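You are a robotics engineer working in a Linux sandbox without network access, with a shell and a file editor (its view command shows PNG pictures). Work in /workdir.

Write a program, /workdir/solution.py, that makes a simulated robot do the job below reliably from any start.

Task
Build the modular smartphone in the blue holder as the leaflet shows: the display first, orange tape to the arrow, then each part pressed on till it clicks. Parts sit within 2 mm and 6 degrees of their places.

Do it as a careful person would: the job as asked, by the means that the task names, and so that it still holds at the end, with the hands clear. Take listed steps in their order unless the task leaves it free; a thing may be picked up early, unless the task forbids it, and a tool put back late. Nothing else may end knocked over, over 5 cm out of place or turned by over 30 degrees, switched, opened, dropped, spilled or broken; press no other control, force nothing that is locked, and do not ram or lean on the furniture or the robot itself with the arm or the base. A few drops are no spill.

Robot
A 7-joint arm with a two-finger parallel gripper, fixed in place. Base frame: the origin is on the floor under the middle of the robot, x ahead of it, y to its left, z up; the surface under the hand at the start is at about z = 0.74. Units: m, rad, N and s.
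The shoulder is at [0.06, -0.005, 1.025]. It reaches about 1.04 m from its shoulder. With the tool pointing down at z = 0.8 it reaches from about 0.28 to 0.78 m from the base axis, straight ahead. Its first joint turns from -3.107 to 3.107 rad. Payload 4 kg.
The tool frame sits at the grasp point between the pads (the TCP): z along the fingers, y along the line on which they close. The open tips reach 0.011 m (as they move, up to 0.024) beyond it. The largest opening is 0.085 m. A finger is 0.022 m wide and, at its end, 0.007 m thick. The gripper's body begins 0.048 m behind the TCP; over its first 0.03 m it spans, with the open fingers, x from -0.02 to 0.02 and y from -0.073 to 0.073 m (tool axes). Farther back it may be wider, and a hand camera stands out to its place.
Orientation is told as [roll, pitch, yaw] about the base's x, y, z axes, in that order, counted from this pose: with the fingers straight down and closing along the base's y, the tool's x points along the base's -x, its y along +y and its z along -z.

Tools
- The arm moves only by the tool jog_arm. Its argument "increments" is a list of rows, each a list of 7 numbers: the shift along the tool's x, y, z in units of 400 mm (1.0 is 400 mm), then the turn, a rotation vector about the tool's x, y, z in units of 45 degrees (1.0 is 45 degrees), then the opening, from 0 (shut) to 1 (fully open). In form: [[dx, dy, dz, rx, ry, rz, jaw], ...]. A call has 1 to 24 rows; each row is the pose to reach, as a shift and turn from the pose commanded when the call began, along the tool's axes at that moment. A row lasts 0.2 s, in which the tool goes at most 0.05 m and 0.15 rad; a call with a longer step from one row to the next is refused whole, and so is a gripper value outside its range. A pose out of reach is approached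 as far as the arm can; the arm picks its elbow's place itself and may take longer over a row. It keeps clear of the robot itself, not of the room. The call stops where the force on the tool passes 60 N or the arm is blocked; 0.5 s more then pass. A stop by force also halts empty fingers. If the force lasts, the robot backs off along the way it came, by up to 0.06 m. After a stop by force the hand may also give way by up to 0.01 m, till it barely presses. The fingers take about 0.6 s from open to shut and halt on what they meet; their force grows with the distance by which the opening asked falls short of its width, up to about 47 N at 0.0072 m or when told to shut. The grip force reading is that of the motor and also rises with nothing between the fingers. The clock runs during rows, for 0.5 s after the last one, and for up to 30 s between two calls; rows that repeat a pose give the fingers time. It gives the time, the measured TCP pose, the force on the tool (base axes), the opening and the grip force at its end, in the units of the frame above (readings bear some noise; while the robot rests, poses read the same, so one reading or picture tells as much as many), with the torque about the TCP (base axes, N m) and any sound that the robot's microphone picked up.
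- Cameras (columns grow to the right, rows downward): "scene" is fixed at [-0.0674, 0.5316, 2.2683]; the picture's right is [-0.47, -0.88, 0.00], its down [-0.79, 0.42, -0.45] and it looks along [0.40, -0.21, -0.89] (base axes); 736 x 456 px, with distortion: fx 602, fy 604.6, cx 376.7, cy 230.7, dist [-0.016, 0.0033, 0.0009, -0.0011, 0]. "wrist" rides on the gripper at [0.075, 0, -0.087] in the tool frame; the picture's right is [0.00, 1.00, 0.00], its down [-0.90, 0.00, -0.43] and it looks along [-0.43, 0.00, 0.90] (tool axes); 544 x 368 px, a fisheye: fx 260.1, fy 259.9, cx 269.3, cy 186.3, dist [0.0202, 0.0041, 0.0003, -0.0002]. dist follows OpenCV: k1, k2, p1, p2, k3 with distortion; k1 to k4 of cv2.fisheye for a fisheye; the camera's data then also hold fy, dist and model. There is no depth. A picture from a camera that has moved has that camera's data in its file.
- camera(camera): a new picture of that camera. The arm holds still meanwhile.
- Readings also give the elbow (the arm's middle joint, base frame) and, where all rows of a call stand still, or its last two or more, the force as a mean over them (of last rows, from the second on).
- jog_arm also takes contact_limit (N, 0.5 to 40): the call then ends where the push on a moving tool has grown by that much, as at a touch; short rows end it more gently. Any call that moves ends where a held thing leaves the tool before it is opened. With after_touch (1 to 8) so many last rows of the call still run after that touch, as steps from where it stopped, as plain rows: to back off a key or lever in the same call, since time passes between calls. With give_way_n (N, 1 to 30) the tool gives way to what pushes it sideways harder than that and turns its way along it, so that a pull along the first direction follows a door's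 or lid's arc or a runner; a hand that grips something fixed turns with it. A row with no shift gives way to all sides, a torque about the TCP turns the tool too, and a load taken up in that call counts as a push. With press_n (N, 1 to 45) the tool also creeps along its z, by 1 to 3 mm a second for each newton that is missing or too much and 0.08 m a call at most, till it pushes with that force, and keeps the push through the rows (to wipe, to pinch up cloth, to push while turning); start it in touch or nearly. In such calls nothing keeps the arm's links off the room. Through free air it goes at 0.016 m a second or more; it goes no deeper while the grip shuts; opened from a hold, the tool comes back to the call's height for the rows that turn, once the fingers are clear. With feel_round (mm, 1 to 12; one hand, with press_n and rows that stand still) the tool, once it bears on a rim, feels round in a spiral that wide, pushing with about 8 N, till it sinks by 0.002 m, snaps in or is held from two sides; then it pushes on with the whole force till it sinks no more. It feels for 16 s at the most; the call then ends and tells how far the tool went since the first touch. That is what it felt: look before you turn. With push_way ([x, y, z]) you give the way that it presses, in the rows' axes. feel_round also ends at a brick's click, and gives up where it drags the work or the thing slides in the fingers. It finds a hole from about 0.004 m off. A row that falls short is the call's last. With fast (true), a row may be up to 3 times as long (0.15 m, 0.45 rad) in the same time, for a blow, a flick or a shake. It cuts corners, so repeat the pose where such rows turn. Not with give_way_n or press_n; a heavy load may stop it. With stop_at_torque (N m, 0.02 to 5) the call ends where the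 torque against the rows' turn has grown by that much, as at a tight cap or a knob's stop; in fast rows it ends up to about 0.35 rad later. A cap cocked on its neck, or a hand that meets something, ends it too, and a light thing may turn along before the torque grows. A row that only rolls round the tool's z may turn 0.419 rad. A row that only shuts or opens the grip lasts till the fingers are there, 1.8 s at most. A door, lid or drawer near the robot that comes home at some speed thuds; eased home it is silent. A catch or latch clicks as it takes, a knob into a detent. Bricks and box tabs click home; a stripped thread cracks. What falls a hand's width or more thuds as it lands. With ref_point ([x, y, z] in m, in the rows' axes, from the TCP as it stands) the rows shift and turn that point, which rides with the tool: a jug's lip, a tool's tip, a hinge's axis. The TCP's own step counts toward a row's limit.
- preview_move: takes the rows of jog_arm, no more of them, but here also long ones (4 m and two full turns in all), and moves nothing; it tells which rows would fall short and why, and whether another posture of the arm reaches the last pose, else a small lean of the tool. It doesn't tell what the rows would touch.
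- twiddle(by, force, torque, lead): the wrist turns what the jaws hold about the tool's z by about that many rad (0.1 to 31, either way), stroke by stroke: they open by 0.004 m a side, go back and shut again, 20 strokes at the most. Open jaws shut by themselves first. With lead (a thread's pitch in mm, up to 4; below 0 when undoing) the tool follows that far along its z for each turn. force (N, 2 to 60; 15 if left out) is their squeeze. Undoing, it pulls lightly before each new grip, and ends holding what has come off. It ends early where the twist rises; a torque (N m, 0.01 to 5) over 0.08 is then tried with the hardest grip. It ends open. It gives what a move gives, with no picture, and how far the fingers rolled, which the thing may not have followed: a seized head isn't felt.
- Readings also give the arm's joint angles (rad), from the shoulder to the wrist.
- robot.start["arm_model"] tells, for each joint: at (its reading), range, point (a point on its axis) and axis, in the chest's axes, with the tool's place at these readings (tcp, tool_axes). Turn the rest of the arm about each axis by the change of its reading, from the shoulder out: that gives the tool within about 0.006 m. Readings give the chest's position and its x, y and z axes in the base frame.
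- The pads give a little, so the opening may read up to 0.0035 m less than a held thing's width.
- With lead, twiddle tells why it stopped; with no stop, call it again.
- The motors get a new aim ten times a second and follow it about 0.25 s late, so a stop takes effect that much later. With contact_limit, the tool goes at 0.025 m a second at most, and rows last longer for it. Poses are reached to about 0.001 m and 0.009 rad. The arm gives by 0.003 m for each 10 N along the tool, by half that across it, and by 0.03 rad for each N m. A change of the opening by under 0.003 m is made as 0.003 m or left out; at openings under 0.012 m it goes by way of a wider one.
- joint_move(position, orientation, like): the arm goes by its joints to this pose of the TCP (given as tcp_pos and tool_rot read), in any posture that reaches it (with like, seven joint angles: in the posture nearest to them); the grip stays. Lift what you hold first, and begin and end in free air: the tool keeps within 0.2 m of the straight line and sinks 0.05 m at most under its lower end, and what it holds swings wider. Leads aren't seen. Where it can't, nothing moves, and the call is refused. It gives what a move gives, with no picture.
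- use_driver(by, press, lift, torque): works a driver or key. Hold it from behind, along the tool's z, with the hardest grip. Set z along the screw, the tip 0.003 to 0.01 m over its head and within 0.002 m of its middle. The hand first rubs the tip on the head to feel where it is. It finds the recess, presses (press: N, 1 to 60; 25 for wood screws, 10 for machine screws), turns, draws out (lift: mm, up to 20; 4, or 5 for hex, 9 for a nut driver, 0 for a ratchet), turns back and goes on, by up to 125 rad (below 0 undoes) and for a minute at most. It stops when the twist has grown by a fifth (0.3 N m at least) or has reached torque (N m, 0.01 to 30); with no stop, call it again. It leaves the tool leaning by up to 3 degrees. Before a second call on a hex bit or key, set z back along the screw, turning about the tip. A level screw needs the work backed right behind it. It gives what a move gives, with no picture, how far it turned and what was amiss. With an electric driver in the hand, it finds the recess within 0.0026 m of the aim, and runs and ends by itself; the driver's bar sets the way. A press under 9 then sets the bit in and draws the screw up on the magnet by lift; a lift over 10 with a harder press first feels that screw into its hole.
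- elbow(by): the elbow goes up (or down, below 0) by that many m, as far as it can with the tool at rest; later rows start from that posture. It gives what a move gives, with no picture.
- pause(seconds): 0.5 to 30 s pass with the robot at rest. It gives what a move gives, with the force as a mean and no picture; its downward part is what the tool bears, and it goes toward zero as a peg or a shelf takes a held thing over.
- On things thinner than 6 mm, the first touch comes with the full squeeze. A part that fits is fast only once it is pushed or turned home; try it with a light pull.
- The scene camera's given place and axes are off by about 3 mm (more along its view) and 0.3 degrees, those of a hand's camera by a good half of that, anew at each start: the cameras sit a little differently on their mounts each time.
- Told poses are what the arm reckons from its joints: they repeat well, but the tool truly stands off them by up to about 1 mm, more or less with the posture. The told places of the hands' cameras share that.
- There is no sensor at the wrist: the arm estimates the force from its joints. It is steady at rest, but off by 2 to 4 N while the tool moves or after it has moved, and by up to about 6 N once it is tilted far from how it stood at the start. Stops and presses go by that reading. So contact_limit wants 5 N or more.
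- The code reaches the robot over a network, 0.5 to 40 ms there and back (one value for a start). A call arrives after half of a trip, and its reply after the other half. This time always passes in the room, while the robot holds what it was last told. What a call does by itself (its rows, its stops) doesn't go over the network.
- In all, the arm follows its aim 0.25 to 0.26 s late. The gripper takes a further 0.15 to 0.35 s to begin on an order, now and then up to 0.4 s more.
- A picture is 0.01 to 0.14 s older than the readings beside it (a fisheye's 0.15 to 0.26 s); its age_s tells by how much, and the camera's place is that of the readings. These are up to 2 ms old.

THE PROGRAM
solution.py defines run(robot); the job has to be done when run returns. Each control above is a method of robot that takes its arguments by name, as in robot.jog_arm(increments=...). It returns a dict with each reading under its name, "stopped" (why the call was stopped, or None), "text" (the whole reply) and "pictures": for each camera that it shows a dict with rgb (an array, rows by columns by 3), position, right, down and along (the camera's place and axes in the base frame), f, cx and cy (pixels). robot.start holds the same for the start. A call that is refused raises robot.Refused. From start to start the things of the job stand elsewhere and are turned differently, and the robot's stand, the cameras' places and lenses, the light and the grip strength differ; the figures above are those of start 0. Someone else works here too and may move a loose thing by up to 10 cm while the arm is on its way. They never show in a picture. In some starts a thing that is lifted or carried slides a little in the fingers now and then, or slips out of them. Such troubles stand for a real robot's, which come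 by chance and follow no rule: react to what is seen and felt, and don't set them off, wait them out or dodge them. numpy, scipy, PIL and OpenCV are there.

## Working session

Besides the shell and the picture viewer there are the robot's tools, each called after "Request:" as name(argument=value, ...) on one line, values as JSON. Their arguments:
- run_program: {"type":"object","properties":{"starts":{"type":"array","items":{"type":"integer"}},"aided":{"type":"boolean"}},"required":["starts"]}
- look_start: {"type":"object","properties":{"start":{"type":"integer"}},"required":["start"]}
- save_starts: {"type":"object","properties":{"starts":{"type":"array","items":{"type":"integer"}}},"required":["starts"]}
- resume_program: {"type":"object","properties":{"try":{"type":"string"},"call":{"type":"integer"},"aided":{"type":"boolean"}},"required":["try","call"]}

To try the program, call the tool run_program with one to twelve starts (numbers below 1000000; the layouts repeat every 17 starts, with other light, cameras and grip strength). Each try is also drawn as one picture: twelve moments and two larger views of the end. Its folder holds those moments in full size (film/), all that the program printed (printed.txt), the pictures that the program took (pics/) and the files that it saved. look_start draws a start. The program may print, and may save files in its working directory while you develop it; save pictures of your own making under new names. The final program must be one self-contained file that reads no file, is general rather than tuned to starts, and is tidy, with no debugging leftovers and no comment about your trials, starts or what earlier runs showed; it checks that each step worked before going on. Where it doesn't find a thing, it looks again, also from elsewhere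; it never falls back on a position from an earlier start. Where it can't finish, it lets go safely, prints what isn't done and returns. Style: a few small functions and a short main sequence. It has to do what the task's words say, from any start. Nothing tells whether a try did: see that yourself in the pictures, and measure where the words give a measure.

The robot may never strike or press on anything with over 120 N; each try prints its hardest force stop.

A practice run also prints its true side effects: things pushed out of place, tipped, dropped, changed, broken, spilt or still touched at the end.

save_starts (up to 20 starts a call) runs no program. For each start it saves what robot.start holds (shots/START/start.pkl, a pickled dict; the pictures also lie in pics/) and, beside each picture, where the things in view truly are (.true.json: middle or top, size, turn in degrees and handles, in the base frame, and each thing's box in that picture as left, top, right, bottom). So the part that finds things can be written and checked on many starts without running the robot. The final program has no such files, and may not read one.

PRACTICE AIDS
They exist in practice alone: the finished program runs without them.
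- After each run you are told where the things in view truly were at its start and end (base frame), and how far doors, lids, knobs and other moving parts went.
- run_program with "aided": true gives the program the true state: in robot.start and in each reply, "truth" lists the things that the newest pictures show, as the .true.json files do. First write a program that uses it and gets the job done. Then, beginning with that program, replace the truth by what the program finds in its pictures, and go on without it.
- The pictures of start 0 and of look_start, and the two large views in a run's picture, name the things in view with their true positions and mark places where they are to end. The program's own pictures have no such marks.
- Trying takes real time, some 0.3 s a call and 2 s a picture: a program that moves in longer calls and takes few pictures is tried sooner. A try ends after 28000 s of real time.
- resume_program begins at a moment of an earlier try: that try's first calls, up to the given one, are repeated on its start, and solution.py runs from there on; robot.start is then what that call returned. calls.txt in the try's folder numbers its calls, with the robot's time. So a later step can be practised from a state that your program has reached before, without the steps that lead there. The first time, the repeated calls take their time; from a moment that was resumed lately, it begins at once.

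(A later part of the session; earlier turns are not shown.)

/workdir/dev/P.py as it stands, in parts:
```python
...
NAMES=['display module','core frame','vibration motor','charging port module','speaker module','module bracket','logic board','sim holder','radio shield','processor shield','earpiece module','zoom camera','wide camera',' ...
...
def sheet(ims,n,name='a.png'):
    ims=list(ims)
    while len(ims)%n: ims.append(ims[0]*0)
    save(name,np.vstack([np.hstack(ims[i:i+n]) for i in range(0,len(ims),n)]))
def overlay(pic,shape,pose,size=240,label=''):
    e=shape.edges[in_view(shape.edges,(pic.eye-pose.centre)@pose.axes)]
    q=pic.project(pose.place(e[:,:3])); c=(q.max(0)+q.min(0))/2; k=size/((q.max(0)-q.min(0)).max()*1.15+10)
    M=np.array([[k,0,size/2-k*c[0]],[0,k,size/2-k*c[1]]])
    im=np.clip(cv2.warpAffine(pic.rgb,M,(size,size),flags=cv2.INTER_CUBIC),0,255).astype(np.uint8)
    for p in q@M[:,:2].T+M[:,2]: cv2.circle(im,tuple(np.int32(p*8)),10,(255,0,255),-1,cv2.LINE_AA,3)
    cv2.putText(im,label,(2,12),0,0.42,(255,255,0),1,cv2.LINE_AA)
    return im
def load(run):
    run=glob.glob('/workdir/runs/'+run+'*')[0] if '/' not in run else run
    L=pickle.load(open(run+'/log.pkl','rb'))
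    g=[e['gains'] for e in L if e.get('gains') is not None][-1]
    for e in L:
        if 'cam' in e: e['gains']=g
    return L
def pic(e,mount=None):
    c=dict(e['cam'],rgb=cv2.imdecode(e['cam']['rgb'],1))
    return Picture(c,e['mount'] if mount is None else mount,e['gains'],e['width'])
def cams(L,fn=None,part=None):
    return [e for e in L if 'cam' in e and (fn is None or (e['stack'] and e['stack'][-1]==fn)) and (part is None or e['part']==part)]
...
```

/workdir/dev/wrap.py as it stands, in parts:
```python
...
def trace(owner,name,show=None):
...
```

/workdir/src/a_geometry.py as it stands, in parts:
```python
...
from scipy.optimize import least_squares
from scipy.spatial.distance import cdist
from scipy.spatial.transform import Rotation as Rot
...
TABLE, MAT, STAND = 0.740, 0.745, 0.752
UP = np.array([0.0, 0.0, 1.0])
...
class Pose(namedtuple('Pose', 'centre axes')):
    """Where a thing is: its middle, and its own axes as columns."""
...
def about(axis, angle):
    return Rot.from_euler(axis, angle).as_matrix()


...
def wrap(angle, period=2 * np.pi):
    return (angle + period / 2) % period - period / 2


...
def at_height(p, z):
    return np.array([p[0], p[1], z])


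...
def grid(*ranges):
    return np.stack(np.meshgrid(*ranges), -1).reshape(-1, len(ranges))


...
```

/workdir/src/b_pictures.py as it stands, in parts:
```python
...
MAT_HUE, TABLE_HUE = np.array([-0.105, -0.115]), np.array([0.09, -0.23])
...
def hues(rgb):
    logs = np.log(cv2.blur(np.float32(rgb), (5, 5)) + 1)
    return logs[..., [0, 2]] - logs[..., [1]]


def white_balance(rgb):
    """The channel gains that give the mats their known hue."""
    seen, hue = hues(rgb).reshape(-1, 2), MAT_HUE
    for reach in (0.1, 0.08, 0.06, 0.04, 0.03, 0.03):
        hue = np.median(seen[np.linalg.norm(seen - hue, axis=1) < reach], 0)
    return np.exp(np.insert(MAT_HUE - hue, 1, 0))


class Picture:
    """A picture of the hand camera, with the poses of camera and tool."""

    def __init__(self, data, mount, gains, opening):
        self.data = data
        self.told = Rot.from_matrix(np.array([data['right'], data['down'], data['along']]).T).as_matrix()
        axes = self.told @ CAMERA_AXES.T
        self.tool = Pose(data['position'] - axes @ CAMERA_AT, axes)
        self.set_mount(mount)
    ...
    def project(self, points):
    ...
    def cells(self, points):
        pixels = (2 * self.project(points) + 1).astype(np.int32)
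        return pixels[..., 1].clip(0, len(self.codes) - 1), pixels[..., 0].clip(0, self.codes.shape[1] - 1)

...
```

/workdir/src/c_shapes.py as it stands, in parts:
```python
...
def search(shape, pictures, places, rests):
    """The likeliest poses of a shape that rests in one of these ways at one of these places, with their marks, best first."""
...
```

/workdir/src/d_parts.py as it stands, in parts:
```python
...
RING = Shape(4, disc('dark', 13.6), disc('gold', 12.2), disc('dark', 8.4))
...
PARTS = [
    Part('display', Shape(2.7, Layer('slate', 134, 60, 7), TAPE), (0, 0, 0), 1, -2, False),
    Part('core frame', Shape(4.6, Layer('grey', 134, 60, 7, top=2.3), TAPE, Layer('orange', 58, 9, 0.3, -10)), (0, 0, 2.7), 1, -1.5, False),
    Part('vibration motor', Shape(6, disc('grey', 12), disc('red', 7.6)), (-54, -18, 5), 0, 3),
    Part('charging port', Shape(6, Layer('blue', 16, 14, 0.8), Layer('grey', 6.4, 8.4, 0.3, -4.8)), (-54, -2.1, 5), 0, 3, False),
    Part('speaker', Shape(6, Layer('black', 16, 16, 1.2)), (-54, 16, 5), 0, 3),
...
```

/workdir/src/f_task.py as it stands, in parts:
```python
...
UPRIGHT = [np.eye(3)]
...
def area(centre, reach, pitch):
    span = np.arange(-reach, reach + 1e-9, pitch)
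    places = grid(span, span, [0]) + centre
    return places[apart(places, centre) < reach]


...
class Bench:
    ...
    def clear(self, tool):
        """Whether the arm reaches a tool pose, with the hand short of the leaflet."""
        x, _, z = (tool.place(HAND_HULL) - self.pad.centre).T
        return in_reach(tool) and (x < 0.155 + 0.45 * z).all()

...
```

```bash
cd /workdir && cat dev/wrap.py dev/P.py dev/col2.py mk.sh; cat runs/018_start*/trace.txt | cut -c1-200 | head -80
```

```text
# ================================================================ development tracing
import pickle, time, traceback, functools
np.set_printoptions(suppress=True, precision=1, linewidth=220)
NAMES=['display module','core frame','vibration motor','charging port module','speaker module','module bracket','logic board','sim holder','radio shield','processor shield','earpiece module','zoom camera','wide camera','slim battery','charging coil','teal back shell','camera bezel','lens ring','lens ring']
LOG=[]; OUT=[]; STACK=[]; ST={'truth':[], 'part':None, 'n':0}
def say(*a): OUT.append(' '.join(str(x) for x in a))
class Proxy:
    def __init__(s, r): s.r=r; s.start=r.start; s.Refused=r.Refused
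    def __getattr__(s, name):
        def call(**kw):
            rep=getattr(s.r,name)(**kw); ST['n']+=1
            e={k:v for k,v in rep.items() if k not in('pictures','text')}
            e.update(call=name,kw=kw,stack=tuple(STACK),part=ST['part'],n=ST['n'])
            if name=='camera':
                c=rep['pictures'][kw['camera']]; e['cam']=dict(c,rgb=cv2.imencode('.png',c['rgb'])[1]); ST['truth']=rep.get('truth') or []
                h=ST.get('hand')
                if h: e.update(mount=h.mount.copy(),gains=h.gains,width=h.reply['gripper_width'])
            if rep.get('stopped') or rep.get('heard'): say('     #%d'%ST['n'],'/'.join(STACK[-3:]),'t=%.0f'%rep['time_s'],rep.get('stopped') or '',rep.get('heard') or '',np.array(rep['tcp_pos'])*1e3,rep['wrist_force'])
            LOG.append(e); return rep
        return call
def fp(p): return '%s y%.1f t%.0f'%(p.centre*1e3,np.degrees(p.yaw),np.degrees(p.tilt))
def vs_truth(part,p):
    name=NAMES[[q.name for q in PARTS].index(part.name)]
    T=[t for t in ST['truth'] if t['name']==name]
    if not T or p is None: return ''
    t=min(T,key=lambda t:apart(np.array(t['centre']),p.centre))
    return 'err %s y%.1f (tilt %s)'%((p.centre-t['centre'])*1e3,np.degrees(wrap(p.yaw-np.radians(t['yaw']),np.pi if part.turnable else 2*np.pi)),t['tilt'])
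def trace(owner,name,show=None):
    get=(lambda:owner[name]) if isinstance(owner,dict) else (lambda:getattr(owner,name))
    try: f=get()
    except (KeyError,AttributeError): return
    @functools.wraps(f)
    def g(*a,**k):
        STACK.append(name); n0=ST['n']
        if name=='install': ST['part']=a[1].name; say('==',a[1].name,'#%d'%ST['n'],'t=%.0f'%a[0].hand.reply['time_s'])
        try: r=f(*a,**k)
        finally: STACK.pop()
        if show:
            try: say('  '+' '*len(STACK)+name,show(r,n0,*a,**k))
            except Exception as e: say('trace error',name,repr(e))
        return r
    if isinstance(owner,dict): owner[name]=g
    else: setattr(owner,name,g)
def show_press(r,n0,h,goal,force,**k):
    L=[e for e in LOG if e['n']>n0 and 'tcp_pos' in e]; off=np.mean(h.offsets,0)
    return 'F%s -> %s | '%(force,r if not isinstance(r,float) else round(r*1e3,1))+' '.join('%s%d'%((np.array(e['tcp_pos'])+off-goal.centre)*1e3,e['wrist_force'][2]) for e in L[-14:]).replace('[ ','[').replace('  ',' ')
G=globals()
trace(G,'find_holder',lambda r,n0,h:fp(r))
trace(G,'fit_mount',lambda r,n0,h,ho,p,z:'%s mount %s %s grade %.2f'%(fp(r),h.mount[:3]*1e3,np.degrees(h.mount[3:]).round(2).tolist(),grade(HOLDER,r,p)))
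trace(Bench,'inspect',lambda r,n0,b,part,guess,*a,**k:'guess '+fp(guess)+' -> '+(' '.join('%.2f'%m for m,p in r[:3])+' '+fp(r[0][1])+' '+vs_truth(part,r[0][1]) if r else 'nothing'))
trace(Bench,'survey',lambda r,n0,b,*a,**k:'')
trace(G,'take',lambda r,n0,h,part,tool,*a,**k:'%s ang %s e %s w %.1f F %.0f'%(r,np.degrees(tool_angles(tool)),(h.pose.centre-tool.centre)*1e3,h.reply['gripper_width']*1e3,h.reply['grasp_force']))
trace(G,'carry',lambda r,n0,h,*a,**k:'%s w %.1f F %.0f'%(r if isinstance(r,(bool,np.bool_)) else r is not None,h.reply['gripper_width']*1e3,h.reply['grasp_force']))
trace(Hand,'press',show_press)
for _n in('install','release','press_home','calibrate'): trace(G,_n)
_init=Hand.__init__
def _i(s,r): _init(s,r); ST['hand']=s
Hand.__init__=_i
#EXTRA
_run=run
def run(robot):
    t0=time.time(); c0=time.process_time()
    try: _run(Proxy(robot))
    except Exception: say(traceback.format_exc()); print('EXC',traceback.format_exc()[-300:])
    finally:
        open('trace.txt','w').write('\n'.join(OUT)+'\n'); pickle.dump(LOG,open('log.pkl','wb'))
        print('calls',ST['n'],'clicks',ST['hand'].clicks,'last',ST['part'],'real %.0f cpu %.0f'%(time.time()-t0,time.process_time()-c0))
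import glob,pickle,time,sys
sys.path.insert(0,'/workdir/dev')
for f in sorted(glob.glob('/workdir/src/[a-z]_*.py')): exec(compile(open(f).read(),f,'exec'))
np.set_printoptions(suppress=True,precision=2,linewidth=220)
NAMES=['display module','core frame','vibration motor','charging port module','speaker module','module bracket','logic board','sim holder','radio shield','processor shield','earpiece module','zoom camera','wide camera','slim battery','charging coil','teal back shell','camera bezel','lens ring','lens ring']
def save(name, im): cv2.imwrite('/workdir/view/' + name, np.ascontiguousarray(np.clip(im,0,255).astype(np.uint8)[..., ::-1]))
def sheet(ims,n,name='a.png'):
    ims=list(ims)
    while len(ims)%n: ims.append(ims[0]*0)
    save(name,np.vstack([np.hstack(ims[i:i+n]) for i in range(0,len(ims),n)]))
def overlay(pic,shape,pose,size=240,label=''):
    e=shape.edges[in_view(shape.edges,(pic.eye-pose.centre)@pose.axes)]
    q=pic.project(pose.place(e[:,:3])); c=(q.max(0)+q.min(0))/2; k=size/((q.max(0)-q.min(0)).max()*1.15+10)
    M=np.array([[k,0,size/2-k*c[0]],[0,k,size/2-k*c[1]]])
    im=np.clip(cv2.warpAffine(pic.rgb,M,(size,size),flags=cv2.INTER_CUBIC),0,255).astype(np.uint8)
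    for p in q@M[:,:2].T+M[:,2]: cv2.circle(im,tuple(np.int32(p*8)),10,(255,0,255),-1,cv2.LINE_AA,3)
    cv2.putText(im,label,(2,12),0,0.42,(255,255,0),1,cv2.LINE_AA)
    return im
def load(run):
    run=glob.glob('/workdir/runs/'+run+'*')[0] if '/' not in run else run
    L=pickle.load(open(run+'/log.pkl','rb'))
    g=[e['gains'] for e in L if e.get('gains') is not None][-1]
    for e in L:
        if 'cam' in e: e['gains']=g
    return L
def pic(e,mount=None):
    c=dict(e['cam'],rgb=cv2.imdecode(e['cam']['rgb'],1))
    return Picture(c,e['mount'] if mount is None else mount,e['gains'],e['width'])
def cams(L,fn=None,part=None):
    return [e for e in L if 'cam' in e and (fn is None or (e['stack'] and e['stack'][-1]==fn)) and (part is None or e['part']==part)]
class FakeHand: pass
def _run(robot):
    hand=Hand(robot); b=Bench(hand)
    T={t['name']:t for e in LOG for t in e.get('truth') or []}
    rings=[]
    F=[]
    for p in b.pictures:
        F+=search(RING,[p],b.open_places(area(at_height(p.eye,MAT),0.25,RING.pitch)),[np.eye(3),about('x',np.pi)])
    for m,q in sorted(F,key=lambda f:-f[0]):
        if all(apart(q.centre,r)>0.02 for r in rings) and all(apart(q.centre,np.array(t['centre']))>max(t['size'])*0.6+0.004 for t in T.values()) and len(rings)<2: rings.append(q.centre)
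    if 'camera bezel' not in T:
        t=T['module bracket']; y=np.radians(t['yaw']); T['camera bezel']=dict(centre=np.array(t['centre'])-0.078*np.array([np.cos(y),np.sin(y),0]))
    for part,name in zip(PARTS,NAMES):
        c=rings.pop(0) if name=='lens ring' and rings else T[name]['centre'] if name in T else None
        if c is None: continue
        ST['part']=part.name; STACK.append('inspect')
        b.close_views(np.array(c),part.shape.size.max()); LOG[-1]['guess']=np.array(c); STACK.pop()
    hand.rise(0.9)
#!/bin/bash
cd /workdir
if [ "$1" = final ]; then cat src/[a-z]_*.py > solution.py; else cat src/[a-z]_*.py dev/wrap.py $1 > solution.py; fi
python3 -c "import ast;ast.parse(open('solution.py').read())"; wc -l solution.py
  find_holder [587.4 144.4 745.7] y-89.8 t0
   fit_mount [584.7 145.5 746.4] y-89.9 t0 mount [ 0.4  0.8 -0.6] [-0.33, -0.22, 0.11] grade 0.40
   press F7 -> 1.1 | [-0.1 0.  2.8]2 [0.3 0.4 1.1]3 [0.2 0.4 1.1]5 [0.2 0.5 1.1]7 [0.1 0.3 1.1]2
   fit_mount [584.6 145.6 747.5] y-89.9 t0 mount [ 0.4  1.2 -1.6] [-0.35, -0.23, 0.1] grade 0.40
  survey 
  find_holder [637.2  46.4 746.8] y89.8 t0
   fit_mount [635.9  45.2 747.8] y90.0 t0 mount [ 1.1 -0.6  0.2] [-0.24, -0.03, -0.16] grade 0.38
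   press F7 -> -0.2 | [-0.2 -0.2 3.2]1 [-0.2 -0.1 1. ]0 [0.2 -0.3 -0.2]4 [0.2 -0.3 -0.2]6 [0.2 -0.3 -0.2]9 [0.2 -0.3 -0.2]2
   fit_mount [635.9  45.2 747.6] y90.0 t0 mount [ 1.1 -0.5  0.4] [-0.21, -0.03, -0.16] grade 0.38
  survey 
  find_holder [686.1 245.8 746. ] y90.0 t0
   fit_mount [684.4 244.5 747.7] y90.0 t0 mount [ 1.2  0.7 -0.9] [-0.07, -0.04, -0.04] grade 0.40
   press F7 -> -0.4 | [0.2 1.3 2.6]0 [-0.5 0.3 -0. ]-2 [0.3 -0.2 -0.4]1 [0.3 -0.2 -0.4]5 [0.3 -0.2 -0.4]7 [0.3 -0.2 -0.3]0
   fit_mount [684.4 244.5 747.3] y90.0 t0 mount [ 1.2  0.6 -0.5] [-0.05, -0.03, -0.04] grade 0.40
  survey 
  find_holder [686.2 145.7 747.8] y-90.1 t0
   fit_mount [685.2 144.2 748.2] y-90.1 t0 mount [0.7 0.1 1.3] [-0.05, 0.02, -0.01] grade 0.40
   press F7 -> -0.6 | [-0.  0.1 2.9]0 [0.2 -0.  0.2]0 [0.5 0.1 -0.3]2 [0.4 0.1 -0.3]5 [0.5 0.1 -0.6]9 [-0.5 -0. -0.4]1
   fit_mount [685.2 144.2 747.6] y-90.1 t0 mount [0.7 0.1 1.8] [-0.0, 0.02, -0.02] grade 0.39
  survey 
  find_holder [537.8 192.5 746.8] y-89.6 t0
   fit_mount [535.3 194.4 747.6] y-90.0 t0 mount [-0.6  0.8  0. ] [-0.27, -0.32, 0.34] grade 0.48
   press F7 -> -0.1 | [0. -0.1 2.9]1 [0. 0. 1.2]1 [-0.1 -0.2 0. ]3 [-0.1 -0.2 -0.1]5 [-0.1 -0.2 -0.1]9 [-0.2 -0.2 -0.1]12 [-0.3 -0.4 0. ]2
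   fit_mount [535.3 194.4 747.5] y-90.0 t0 mount [-0.6  0.8  0.1] [-0.27, -0.32, 0.34] grade 0.48
  survey 
  find_holder [686.8 195.7 744.4] y-89.9 t0
   fit_mount [686.2 195.3 748. ] y-90.1 t0 mount [ 1.4 -0.6 -4.4] [-0.22, -0.16, 0.07] grade 0.47
   press F7 -> -0.1 | [-0.5 -0.2 2.6]1 [-0.2 0.1 0.4]1 [0.3 0.3 -0.1]3 [0.3 0.3 -0.1]6 [0.2 0.2 -0.1]9 [0.3 0.3 -0. ]0
   fit_mount [686.2 195.3 747.9] y-90.0 t0 mount [ 1.4 -0.6 -4.3] [-0.21, -0.15, 0.07] grade 0.47
  survey 
  find_holder [584.4  95.4 746. ] y-89.8 t0
   fit_mount [584.5  94.8 747.8] y-90.0 t0 mount [-0.4 -0.4 -1.5] [-0.1, 0.03, 0.23] grade 0.45
   press F7 -> -0.4 | [-0.7 -0.3 2.8]0 [0.1 0.3 0.5]0 [0.3 0.2 -0.3]3 [0.3 0.2 -0.4]6 [0.3 0.2 -0.4]9 [-0.1 0. -0.4]3
   fit_mount [584.5  94.8 747.4] y-90.0 t0 mount [-0.4 -0.4 -1.1] [-0.07, 0.03, 0.23] grade 0.45
  survey 
  find_holder [635.9 196.2 744.2] y-89.7 t0
   fit_mount [635.6 195.5 747.4] y-90.1 t0 mount [ 0.7  0.5 -2.5] [-0.16, -0.1, 0.31] grade 0.45
   press F7 -> 0.0 | [0.1 -0.  2.5]1 [0. -0.  0.3]0 [0.4 0.2 0.1]2 [0.5 0.3 0. ]6 [0.5 0.2 0. ]8 [0.2 0.1 0.1]0
   fit_mount [635.6 195.5 747.5] y-90.1 t0 mount [ 0.7  0.5 -2.6] [-0.16, -0.1, 0.31] grade 0.45
  survey 
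```

View /workdir/start0/pics/000_scene.png

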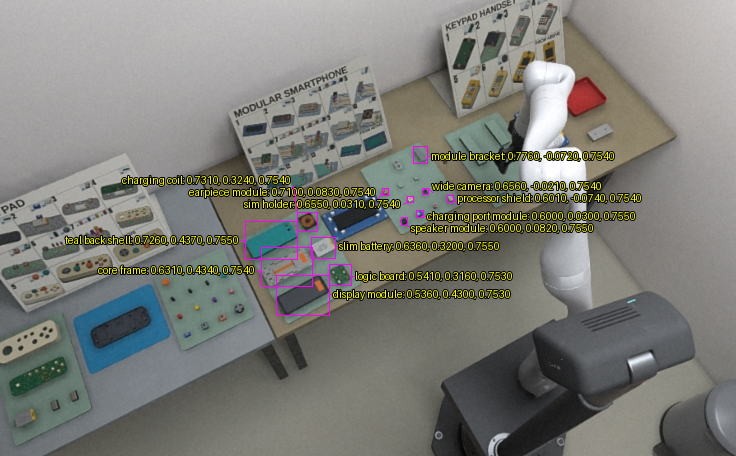

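```bash
cd /workdir && ls view data | head -80; cat dev/t14.py; ls runs/018_start18; ls shots | wc -l; python3 -c "
import pickle
L=pickle.load(open('runs/018_start22/log.pkl','rb'))
for e in L:
    if e.get('truth'):
        print(e['truth'][0]); break
"
```

```text
data:

view:
a.png
b.png
leaf0.png
leaf1.png
leaf2.png
leaf3.png
scenes0.png
scenes1.png
scenes2.png
from P import *
ims=[]
for n in range(17,26):
    S=pickle.load(open(f'runs/016_start{n}/shots.pkl','rb'))
    g=white_balance(S[0][1]['rgb']); T={t['name']:t for s in S for t in s[2]}
    F=[]
    for s in S[1:]:
        p=Picture(s[1],np.zeros(6),g,OPEN)
        G=area(at_height(p.eye,MAT),0.3,RING.pitch); G=G[(G[:,0]<T['charging coil']['centre'][0]+0.11)&(G[:,0]>T['display module']['centre'][0]-0.09)]
        F+=[(sc,q,p) for sc,q in search(RING,[p],G,[np.eye(3),about('x',np.pi),about('x',np.pi/2)])]
    F.sort(key=lambda f:-f[0]); K=[]
    for f in F:
        if all(apart(f[1].centre,k[1].centre)>0.015 for k in K): K.append(f)
    ims+=[overlay(p,RING,q,170,'%d %.2f t%d %d,%d'%(n,sc,np.degrees(q.tilt),*(q.centre[:2]*1e3))) for sc,q,p in K[:8]]
sheet(ims,8)
L=load('017_start18'); last=None; D=[]
for e in L:
    if 'tcp_pos' in e: last=e
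    if 'cam' in e: D.append((pic(e).tool.centre-last['tcp_pos'])*1e3)
D=np.array(D); print(D.mean(0),D.std(0),abs(D-D.mean(0)).max(0))
calls.txt
film
film.png
log.pkl
pics
printed.txt
solution.py
trace.txt
17
{'name': 'display module', 'centre': [0.512, 0.296, 0.753], 'size': [0.134, 0.06, 0.003], 'yaw': -92.0, 'tilt': 0, 'foot_top_z': [0.752, 0.755]}
```

View /workdir/view/leaf0.png

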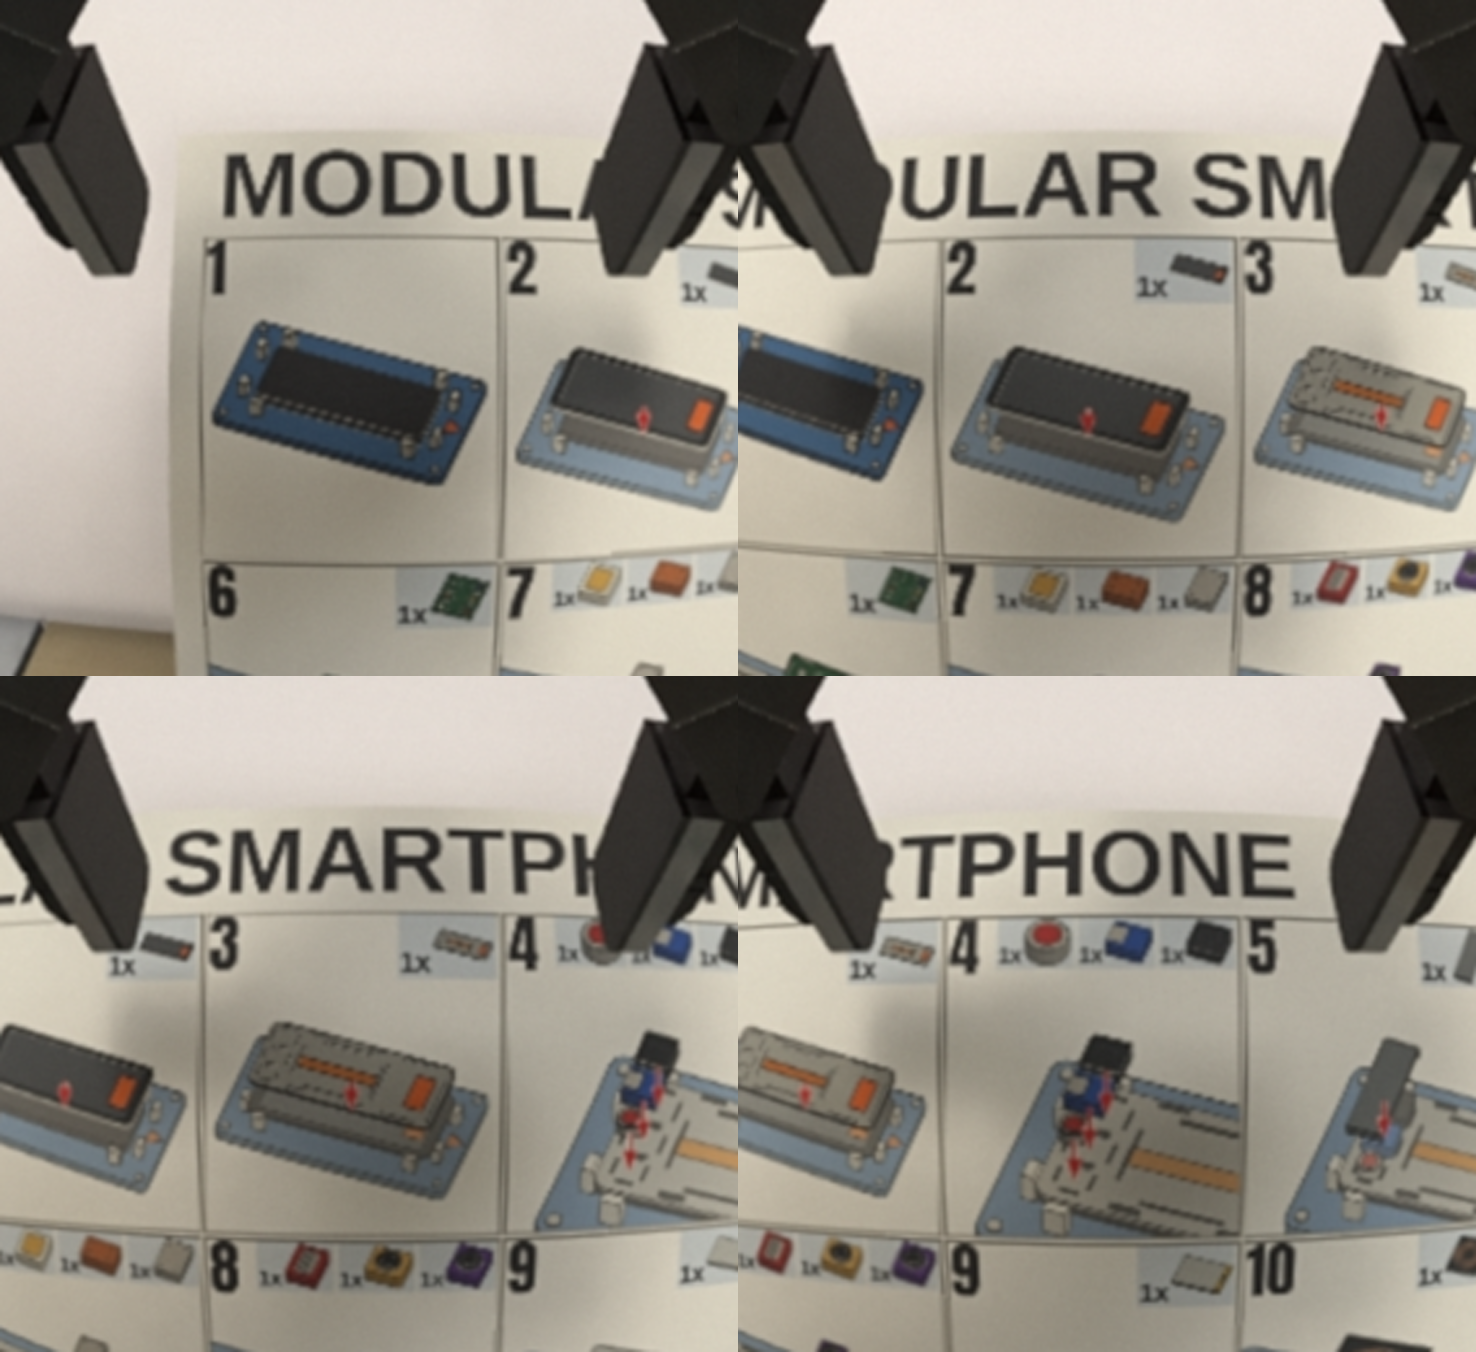

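```bash
cd /workdir && cat > dev/t20.py <<'EOF'
from P import *
import sys
from multiprocessing import Pool
RUNS=['018_start%d'%n for n in (18,22,23,27,28,29,30,31)]
def truth_of(L):
    return {t['name']:t for e in L for t in e.get('truth') or []}
def one(run):
    L=load(run); T=truth_of(L); out=[]
    for part,name in zip(PARTS,NAMES):
        C=cams(L,'inspect',part.name)
        if not C: continue
        pics=[pic(e) for e in C]; g=C[-1]['guess']; shape=part.shape
        t0=time.time()
        places=area(at_height(g,STAND if shape is not RING else MAT)+[0.003,-0.002,0.001], 0.02+shape.size.max()/4, shape.pitch)
        F=search(shape,pics,places,UPRIGHT)
        out.append((run,part.name,[(m,tuple(p)) for m,p in F],T.get(name),g,time.time()-t0))
    return out
if __name__=='__main__':
    R=sum(Pool(2).map(one,RUNS),[])
    pickle.dump(R,open('/workdir/data/t20.pkl','wb'))
    for part in PARTS:
        print(part.name)
        s=''
        for run,n,F,t,g,dt in R:
            if n!=part.name: continue
            if not F: s+=' | none'; continue
            m,p=F[0]; p=Pose(*p)
            if t is None: s+=' | %.2f z%.1f'%(m,p.centre[2]*1e3); continue
            e=(p.centre-t['centre'])*1e3
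            s+=' | %.2f %.1f %.1f z%.1f y%.1f'%(m,e[0],e[1],p.centre[2]*1e3,np.degrees(wrap(p.yaw-np.radians(t['yaw']),np.pi)))
        print('  ',s)
    print(np.mean([r[-1] for r in R]))
EOF
export OMP_NUM_THREADS=1; cd dev && time python3 t20.py
```

```text
display
    | 0.51 1.3 0.8 z752.7 y-2.5 | 0.60 0.8 0.7 z752.8 y0.5 | 0.70 -0.1 -0.3 z752.7 y-0.3 | 0.48 0.5 -0.6 z753.0 y-0.1 | 0.66 -0.4 -0.6 z752.6 y-0.4 | 0.71 1.0 0.7 z753.2 y-0.4 | 0.71 -0.8 0.1 z752.7 y-0.3 | 0.66 0.3 0.7 z752.7 y-0.1
core frame
    | 0.70 -1.4 1.2 z753.1 y-0.1 | 0.57 0.2 1.1 z753.3 y0.5 | 0.73 0.1 -0.3 z753.9 y-0.3 | 0.35 0.3 -0.6 z754.1 y-0.1 | 0.73 0.1 -0.8 z753.4 y-0.3 | 0.73 1.0 0.1 z754.3 y-0.3 | 0.73 -1.5 -0.3 z753.2 y-0.2 | 0.68 0.3 0.7 z753.9 y0.0
vibration motor
    | 0.65 0.2 1.2 z754.5 y84.4 | 0.68 1.0 0.3 z755.1 y69.5 | 0.64 -0.6 -0.4 z754.8 y86.8 | 0.49 0.4 -0.2 z754.8 y85.5 | 0.65 -0.0 -0.9 z755.0 y-89.9 | 0.71 1.4 -0.0 z755.8 y-67.4 | 0.71 -0.0 -0.5 z755.1 y-68.8 | 0.66 0.6 0.2 z755.4 y-68.4
charging port
    | 0.82 -0.2 0.6 z754.4 y0.5 | 0.85 0.5 -0.1 z754.8 y0.5 | 0.85 -1.2 -0.5 z754.5 y-0.3 | 0.56 -0.1 -0.6 z754.8 y0.2 | 0.83 0.4 -0.9 z754.6 y0.8 | 0.83 0.8 -0.2 z754.9 y-0.5 | 0.84 -0.7 -0.9 z754.9 y0.7 | 0.80 0.2 0.7 z754.7 y-0.1
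speaker
    | 0.89 -0.4 1.5 z754.5 y0.6 | 0.86 1.1 0.6 z754.4 y-90.0 | 0.83 -0.7 -0.6 z754.8 y89.2 | 0.30 0.6 -0.2 z754.8 y-89.8 | 0.83 0.3 -0.6 z754.9 y0.4 | 0.90 1.1 0.1 z755.5 y89.6 | 0.86 -0.0 -0.5 z754.8 y89.8 | 0.84 0.6 0.3 z754.7 y89.9
module bracket
    | 0.60 -0.2 1.2 z754.5 y0.1 | 0.61 0.3 0.4 z754.3 y0.4 | 0.61 -1.4 -0.7 z754.4 y-0.1 | none | 0.55 0.4 -0.6 z755.2 y0.2 | 0.66 1.2 0.8 z755.1 y-0.3 | 0.58 -0.2 -0.8 z754.4 y-0.2 | 0.62 0.6 0.4 z754.8 y-0.5
logic board
    | 0.53 -1.2 0.4 z753.1 y-0.0 | 0.57 0.8 0.5 z753.4 y0.3 | 0.61 -0.8 -0.5 z753.1 y-0.3 | 0.29 0.2 -0.8 z753.6 y-0.2 | 0.53 -0.2 -1.0 z753.5 y-0.2 | 0.57 1.6 0.5 z754.3 y-0.3 | 0.59 -0.4 0.1 z753.4 y-0.2 | 0.53 0.2 0.3 z753.7 y-0.1
SIM holder
    | 0.64 -0.6 0.5 z753.7 y-0.3 | 0.63 1.1 0.7 z754.2 y-0.4 | 0.82 -1.3 0.1 z754.0 y-0.6 | 0.44 0.2 -1.1 z754.1 y0.1 | 0.70 0.7 -0.5 z754.2 y0.7 | 0.66 1.3 0.5 z754.9 y0.2 | 0.82 -0.3 -0.1 z754.7 y-0.6 | 0.44 1.0 0.7 z754.6 y-0.4
radio shield
    | 0.62 0.2 1.0 z754.2 y0.7 | 0.31 1.3 2.6 z753.1 y-89.1 | 0.68 -0.7 0.2 z753.7 y0.2 | 0.12 -3.4 0.5 z754.1 y-89.9 | 0.66 0.3 -0.4 z754.3 y-0.4 | 0.69 1.0 0.9 z754.6 y0.0 | 0.84 -0.3 -0.1 z754.1 y0.7 | 0.63 0.1 1.1 z754.2 y-0.0
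processor shield
    | 0.63 -0.5 0.7 z753.6 y0.6 | 0.67 1.1 0.0 z754.0 y-0.2 | 0.72 -1.7 -0.2 z753.5 y-1.3 | 0.48 -0.5 -0.3 z753.7 y0.6 | 0.66 0.4 -0.9 z754.0 y0.5 | 0.54 -0.8 0.3 z754.4 y-0.2 | 0.71 -0.1 -0.6 z753.8 y-0.8 | 0.61 0.2 0.9 z754.1 y-0.4
earpiece
    | 0.77 -0.6 0.7 z753.7 y0.5 | 0.76 1.2 0.1 z754.5 y0.8 | 0.81 -0.8 -0.4 z753.9 y-1.4 | 0.52 0.8 -0.5 z754.5 y-0.3 | 0.74 0.2 -0.9 z754.4 y-0.0 | 0.78 0.8 0.2 z754.5 y-1.3 | 0.78 -0.0 -0.6 z754.1 y-0.7 | 0.63 0.5 0.7 z754.5 y-1.7
zoom camera
    | 0.51 -0.2 0.5 z753.8 y-0.1 | 0.53 0.6 0.6 z754.3 y-0.0 | 0.66 -1.3 0.1 z754.2 y-3.2 | 0.32 -0.1 -0.9 z754.5 y-8.4 | 0.63 0.4 -0.4 z754.5 y0.3 | 0.68 1.4 0.5 z754.7 y0.8 | 0.64 -0.2 -0.0 z753.9 y0.2 | 0.58 0.3 0.8 z754.3 y-1.5
wide camera
    | 0.77 -0.3 1.0 z754.2 y0.7 | 0.74 0.4 0.2 z754.2 y1.1 | 0.78 -0.9 0.1 z754.1 y-0.8 | 0.45 0.5 -0.8 z754.3 y0.0 | 0.76 -0.1 -0.5 z754.4 y0.4 | 0.78 1.4 0.6 z754.9 y-0.5 | 0.76 -0.2 -0.0 z754.4 y-0.4 | 0.70 0.7 0.1 z754.3 y-1.3
battery
    | 0.69 -0.8 1.2 z754.8 y-0.1 | 0.55 -1.6 0.1 z755.1 y0.6 | 0.68 -0.8 -0.4 z754.5 y-0.3 | 0.52 0.4 -0.8 z754.9 y-0.0 | 0.72 -0.0 -1.0 z755.1 y-0.3 | 0.65 1.5 0.1 z755.2 y-0.6 | 0.74 -0.3 -0.1 z754.8 y-0.2 | 0.67 0.6 0.5 z755.2 y-0.2
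charging coil
    | 0.48 -1.0 1.6 z753.5 y-0.4 | 0.16 -3.0 7.1 z744.6 y0.3 | 0.65 -0.6 -0.5 z753.8 y-0.4 | none | 0.56 -0.0 -0.2 z754.2 y-0.5 | 0.67 1.5 0.6 z754.5 y-0.3 | none | 0.51 0.7 0.5 z753.9 y-0.1
back shell
    | 0.12 4.8 12.6 z769.4 y0.7 | 0.27 -0.6 -34.8 z753.5 y0.3 | 0.44 0.2 -0.6 z754.0 y-0.2 | 0.19 -1.5 -0.8 z754.3 y1.8 | 0.22 7.4 -1.5 z753.6 y8.8 | 0.76 1.0 0.6 z754.5 y-0.3 | 0.25 -2.1 -35.1 z752.2 y-0.6 | 0.65 0.6 0.3 z753.5 y-0.1
camera bezel
    | 0.70 z754.3 | 0.71 z754.9 | 0.74 -1.1 -0.8 z754.5 y-0.3 | 0.49 0.4 -0.8 z754.9 y0.5 | 0.76 -0.4 -0.6 z754.6 y0.3 | 0.72 0.9 0.4 z755.3 y0.0 | 0.73 -0.3 -0.8 z755.0 y-0.4 | 0.71 0.9 0.6 z755.0 y-0.1
first lens ring
    | 0.39 z742.1 | 0.37 z741.9 | 0.43 -6.3 -63.7 z741.9 y-37.5 | none | 0.49 0.0 0.0 z742.4 y-30.8 | 0.53 129.6 202.2 z742.3 y-61.1 | 0.11 106.9 -240.8 z752.1 y-77.4 | 0.05 80.0 593.9 z739.9 y52.3
second lens ring
    | 0.06 z740.9 | 0.11 z740.7 | 0.07 334.4 -424.8 z752.5 y-21.6 | none | none | 0.13 0.8 354.2 z742.8 y-17.8 | none | 0.06 118.7 596.8 z738.5 y54.6
0.1483390848887594
real	0m18.755s
user	0m33.283s
sys	0m0.540s
```

```bash
cd /workdir/dev && cat > t21.py <<'EOF'
from P import *
import sys
R=pickle.load(open('/workdir/data/t20.pkl','rb'))
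Ls={}
ims=[]
def show(run,name,size=200):
    run='018_start%d'%run
    L=Ls.setdefault(run,None) or load(run); Ls[run]=L
    part=[p for p in PARTS if p.name.startswith(name)][0]
    r=[r for r in R if r[0]==run and r[1]==part.name][0]
    if r[2]: m,p=r[2][0]; p=Pose(*p)
    else: m,p=0,Pose(r[4],about('z',np.radians(r[3]['yaw']) if r[3] else 0))
    for e in cams(L,'inspect',part.name): ims.append(overlay(pic(e),part.shape,p,size,'%s %s %.2f'%(run[-2:],name,m)))
for a in sys.argv[1:]:
    n,name=a.split(':'); show(int(n),name)
sheet(ims,6)
EOF
python3 t21.py 27:speaker 27:module 27:radio 22:radio 22:charging\ c 30:charging\ c 18:back 22:back 28:back 30:back 18:display 27:zoom
```

```text
(no output)
```

View /workdir/view/a.png

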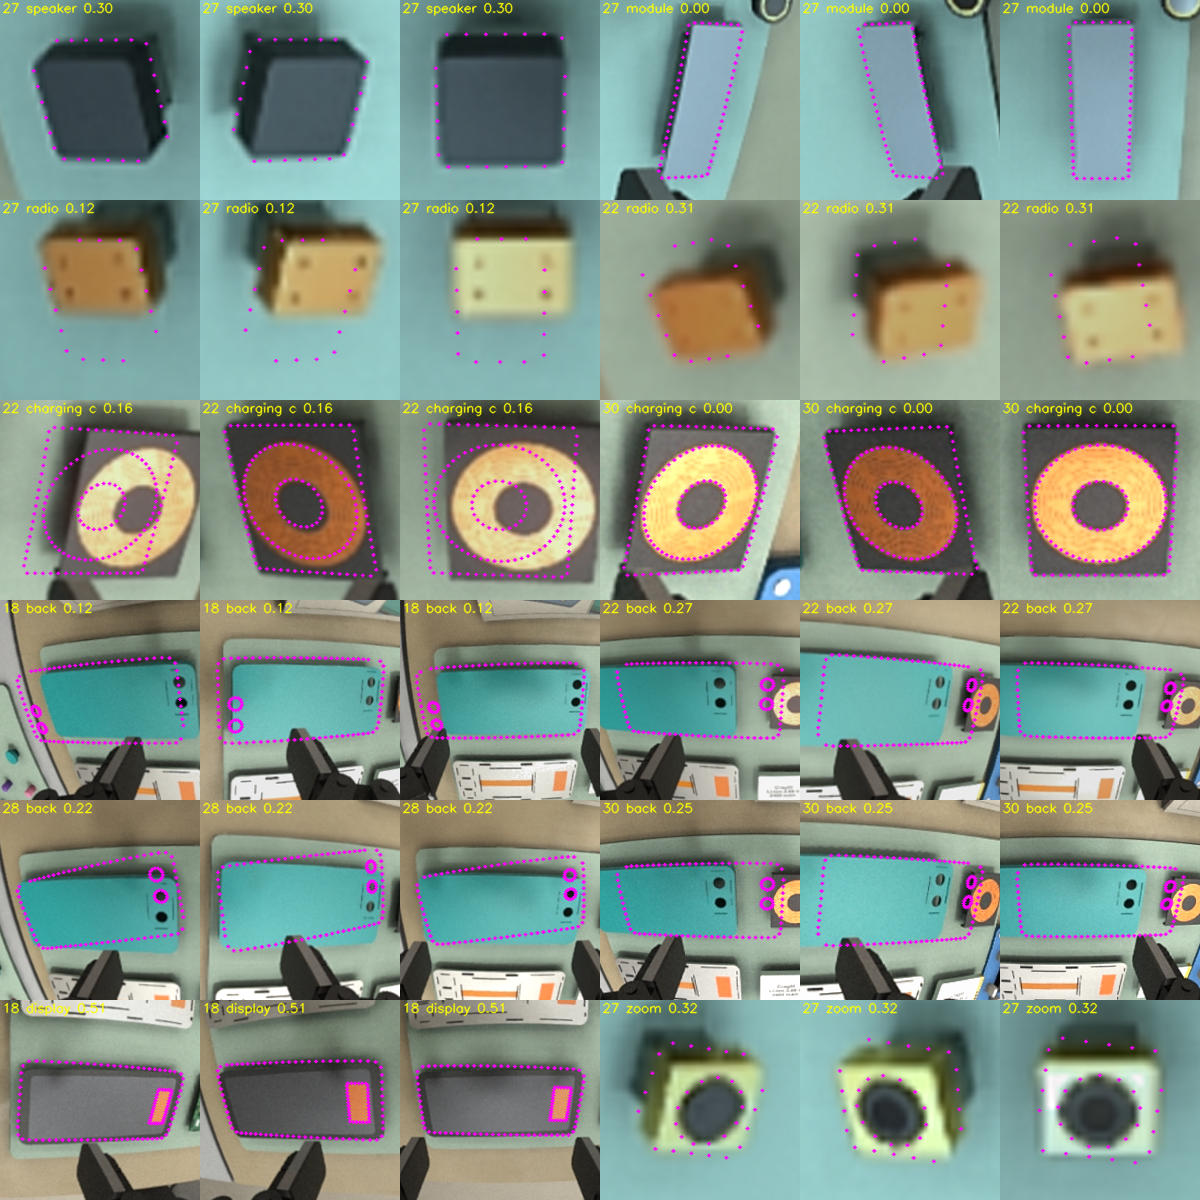

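```bash
cd /workdir/dev && cat > t22.py <<'EOF'
from P import *
def wb(rgb):
    seen=hues(rgb)[::3,::3].reshape(-1,2)
    casts=grid(*[np.arange(-0.3,0.3,0.01)]*2)
    from scipy.spatial import cKDTree
    tree=cKDTree(seen)
    counts=[tree.query_ball_point(h+casts,0.025,return_length=True) for h in (MAT_HUE,TABLE_HUE)]
    sc=np.prod(counts,0); k=sc.argmax()
    far=np.linalg.norm(casts-casts[k],axis=1)>0.08
    return casts[k],counts[0][k],counts[1][k],sc[far].max()/sc[k]
for n in (18,22,23,27,28,29,30,31):
    L=load('018_start%d'%n)
    C=cams(L)
    print(n,-np.log(C[-1]['gains'])[[0,2]],[wb(cv2.imdecode(C[i]['cam']['rgb'],1)) for i in (0,1,12)])
    rings={tuple(t['centre'])+(t['tilt'],) for e in L for t in e.get('truth') or [] if t['name']=='lens ring'}
    print('   ',sorted(rings), [e['guess']*1e3 for e in C if 'guess' in e][-2:])
for n in range(17,26):
    S=pickle.load(open(f'../runs/016_start{n}/shots.pkl','rb'))
    print(n,wb(S[0][1]['rgb']),sorted({tuple(t['centre'])+(t['tilt'],) for s in S for t in s[2] if t['name']=='lens ring'}))
EOF
export OMP_NUM_THREADS=1; python3 t22.py
```

```text
18 [0. 0.] [(array([0.  , 0.01]), np.int64(3683), np.int64(4265), np.float64(0.004233958566959055)), (array([0.  , 0.01]), np.int64(4170), np.int64(3908), np.float64(0.001751065882197006)), (array([0.  , 0.01]), np.int64(4316), np.int64(3894), np.float64(0.0018247697439039076))]
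    [] [array([683.65,  78.13, 749.92]), array([680.15,  58.24, 767.34])]
22 [ 0.03 -0.02] [(array([0.03, 0.  ]), np.int64(3245), np.int64(4023), np.float64(0.005228411211803318)), (array([0.03, 0.  ]), np.int64(3348), np.int64(4546), np.float64(0.002252824045821789)), (array([0.03, 0.  ]), np.int64(4164), np.int64(4201), np.float64(0.0018290210852774864))]
    [] [array([750.86,  51.61, 746.71]), array([617.39, 137.05, 746.16])]
23 [-0.02 -0.01] [(array([-0.01, -0.02]), np.int64(3713), np.int64(3803), np.float64(0.004401319241425557)), (array([-0.01, -0.02]), np.int64(3236), np.int64(3296), np.float64(0.0049237492049395756)), (array([-0.01,  0.  ]), np.int64(4030), np.int64(3485), np.float64(0.0016751693717491837))]
    [(0.513, 0.167, 0.742, 0), (0.519, 0.23, 0.742, 0)] [array([514.3 , 161.09, 747.06]), array([ 847.87, -194.55,  749.15])]
27 [0.11 0.02] [(array([-0.1 ,  0.13]), np.int64(3621), np.int64(4496), np.float64(0.0028407834488614753)), (array([-0.1 ,  0.13]), np.int64(4089), np.int64(4031), np.float64(0.0091535646429096)), (array([-0.1 ,  0.13]), np.int64(4703), np.int64(3848), np.float64(0.0012604198761970397))]
    [(0.768, 0.101, 0.742, 0)] [array([768., 101., 742.]), array([768., 101., 742.])]
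28 [ 0.02 -0.01] [(array([ 0.03, -0.02]), np.int64(3440), np.int64(3722), np.float64(0.004407326643589968)), (array([ 0.02, -0.02]), np.int64(4077), np.int64(3176), np.float64(0.0019906472939985875)), (array([0.02, 0.  ]), np.int64(3696), np.int64(4864), np.float64(0.0021009777640123035))]
    [(0.378, 0.054, 0.742, 0), (0.416, 0.105, 0.742, 0)] [array([416.66, 101.44, 747.04]), array([390.17,  23.93, 780.95])]
29 [-0.02  0.02] [(array([-0.01,  0.02]), np.int64(3668), np.int64(4197), np.float64(0.003268419645439218)), (array([-0.01,  0.01]), np.int64(3601), np.int64(4105), np.float64(0.001546261510116455)), (array([-0.02,  0.03]), np.int64(4378), np.int64(3562), np.float64(0.0012837912188680628))]
    [(0.675, -0.045, 0.747, 0), (0.803, 0.156, 0.742, 0)] [array([802.  , 151.87, 754.  ]), array([662.58, 286.6 , 745.98])]
30 [-0.03  0.01] [(array([-0.03,  0.01]), np.int64(3330), np.int64(3495), np.float64(0.0049204569376243195)), (array([-0.03,  0.01]), np.int64(4016), np.int64(3748), np.float64(0.0024670528132932517)), (array([-0.03,  0.02]), np.int64(3967), np.int64(4198), np.float64(0.001266763327225696))]
    [(0.487, 0.12, 0.742, 0), (0.648, -0.104, 0.747, 0)] [array([ 744.12, -344.88,  752.09]), array([ 615.01, -270.05,  747.09])]
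31 [-0.07  0.05] [(array([-0.06,  0.06]), np.int64(3718), np.int64(4160), np.float64(0.002007903339264286)), (array([-0.07,  0.06]), np.int64(3991), np.int64(3513), np.float64(0.001910361507242705)), (array([-0.07,  0.07]), np.int64(4229), np.int64(4109), np.float64(0.0015762249797303452))]
    [(0.426, 0.054, 0.742, 0), (0.686, -0.055, 0.747, 0)] [array([751.91, 526.46, 751.88]), array([789.11, 531.73, 745.46])]
17 (array([-0.03,  0.07]), np.int64(3120), np.int64(3067), np.float64(0.008672970329312031)) []
18 (array([0.  , 0.01]), np.int64(3249), np.int64(3338), np.float64(0.006351587924643265)) []
19 (array([0.02, 0.  ]), np.int64(2878), np.int64(2306), np.float64(0.008844950508297237)) []
20 (array([ 0.1 , -0.06]), np.int64(2831), np.int64(2520), np.float64(0.006519935184717947)) []
21 (array([ 0.  , -0.03]), np.int64(3174), np.int64(3070), np.float64(0.008553926548975901)) []
22 (array([0.03, 0.  ]), np.int64(2897), np.int64(3004), np.float64(0.012521102917890633)) []
23 (array([-0.01, -0.02]), np.int64(3281), np.int64(3005), np.float64(0.0038843114772138887)) []
24 (array([0.  , 0.01]), np.int64(3037), np.int64(2960), np.float64(0.006020788651674394)) []
25 (array([-0.03,  0.  ]), np.int64(3063), np.int64(2611), np.float64(0.0068919097522186015)) []
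```

```bash
cd /workdir && python3 - <<'EOF'
import re
s=open('src/b_pictures.py').read()
old=s[s.index('def white_balance'):s.index('class Picture')]
new='''def white_balance(rgb):
    """The channel gains that give both the mats and the table their known hues."""
    seen, casts = cKDTree(hues(rgb)[::3, ::3].reshape(-1, 2)), grid(*[np.arange(-0.35, 0.35, 0.01)] * 2)
    counts = [seen.query_ball_point(hue + casts, 0.025, return_length=True) + 1 for hue in (MAT_HUE, TABLE_HUE)]
    return np.exp(-np.insert(casts[np.prod(counts, 0).argmax()], 1, 0))


'''
s=s.replace(old,new); open('src/b_pictures.py','w').write(s)
s=open('src/a_geometry.py').read()
s=s.replace("from scipy.spatial.distance","from scipy.spatial import cKDTree\nfrom scipy.spatial.distance"); open('src/a_geometry.py','w').write(s)
s=open('dev/P.py').read()
s=s.replace("g=[e['gains'] for e in L if e.get('gains') is not None][-1]","g=white_balance(cv2.imdecode([e for e in L if 'cam' in e][0]['cam']['rgb'],1)) if 'find_holder' in [e for e in L if 'cam' in e][0]['stack'] else [e['gains'] for e in L if e.get('gains') is not None][-1]")
s+='''
def ortho(pics,c,xr=(-0.3,0.24),yr=(-0.48,0.48),res=0.001,z=0.748):
    xs=np.arange(xr[1],xr[0],-res); ys=np.arange(yr[1],yr[0],-res)
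    X,Y=np.meshgrid(xs,ys,indexing='ij'); P=np.stack([X+c[0],Y+c[1],0*X+z],-1)
    best=np.full(X.shape,9.); out=np.zeros(X.shape+(3,),np.float32)
    for p in pics:
        q=np.float32(p.project(P)); ok=p.clear[p.cells(P)]; d=np.linalg.norm(P-p.eye,axis=-1); d[~ok]=9
        m=d<best; out[m]=cv2.remap(p.rgb,q,None,cv2.INTER_CUBIC)[m]; best[m]=d[m]
    return out
def holder_of(run):
    import re
    l=[l for l in open(glob.glob('/workdir/runs/'+run+'*')[0]+'/trace.txt') if 'fit_mount' in l][-1]
    v=[float(x) for x in re.findall(r'-?[\\d.]+',l)[:4]]
    return Pose(np.array(v[:3])*1e-3+UP*0.008,about('z',np.radians(v[3])))
'''
open('dev/P.py','w').write(s)
EOF
cd dev && cat > t23.py <<'EOF'
from P import *
ims=[]
for n in map(int,sys.argv[1:]):
    run='018_start%d'%n; L=load(run); H=holder_of(run)
    ims.append(ortho([pic(e) for e in cams(L,'survey')],H.centre))
sheet(ims,2)
EOF
python3 t23.py 18 22 23 27 28 31
```

```text
(no output)
```

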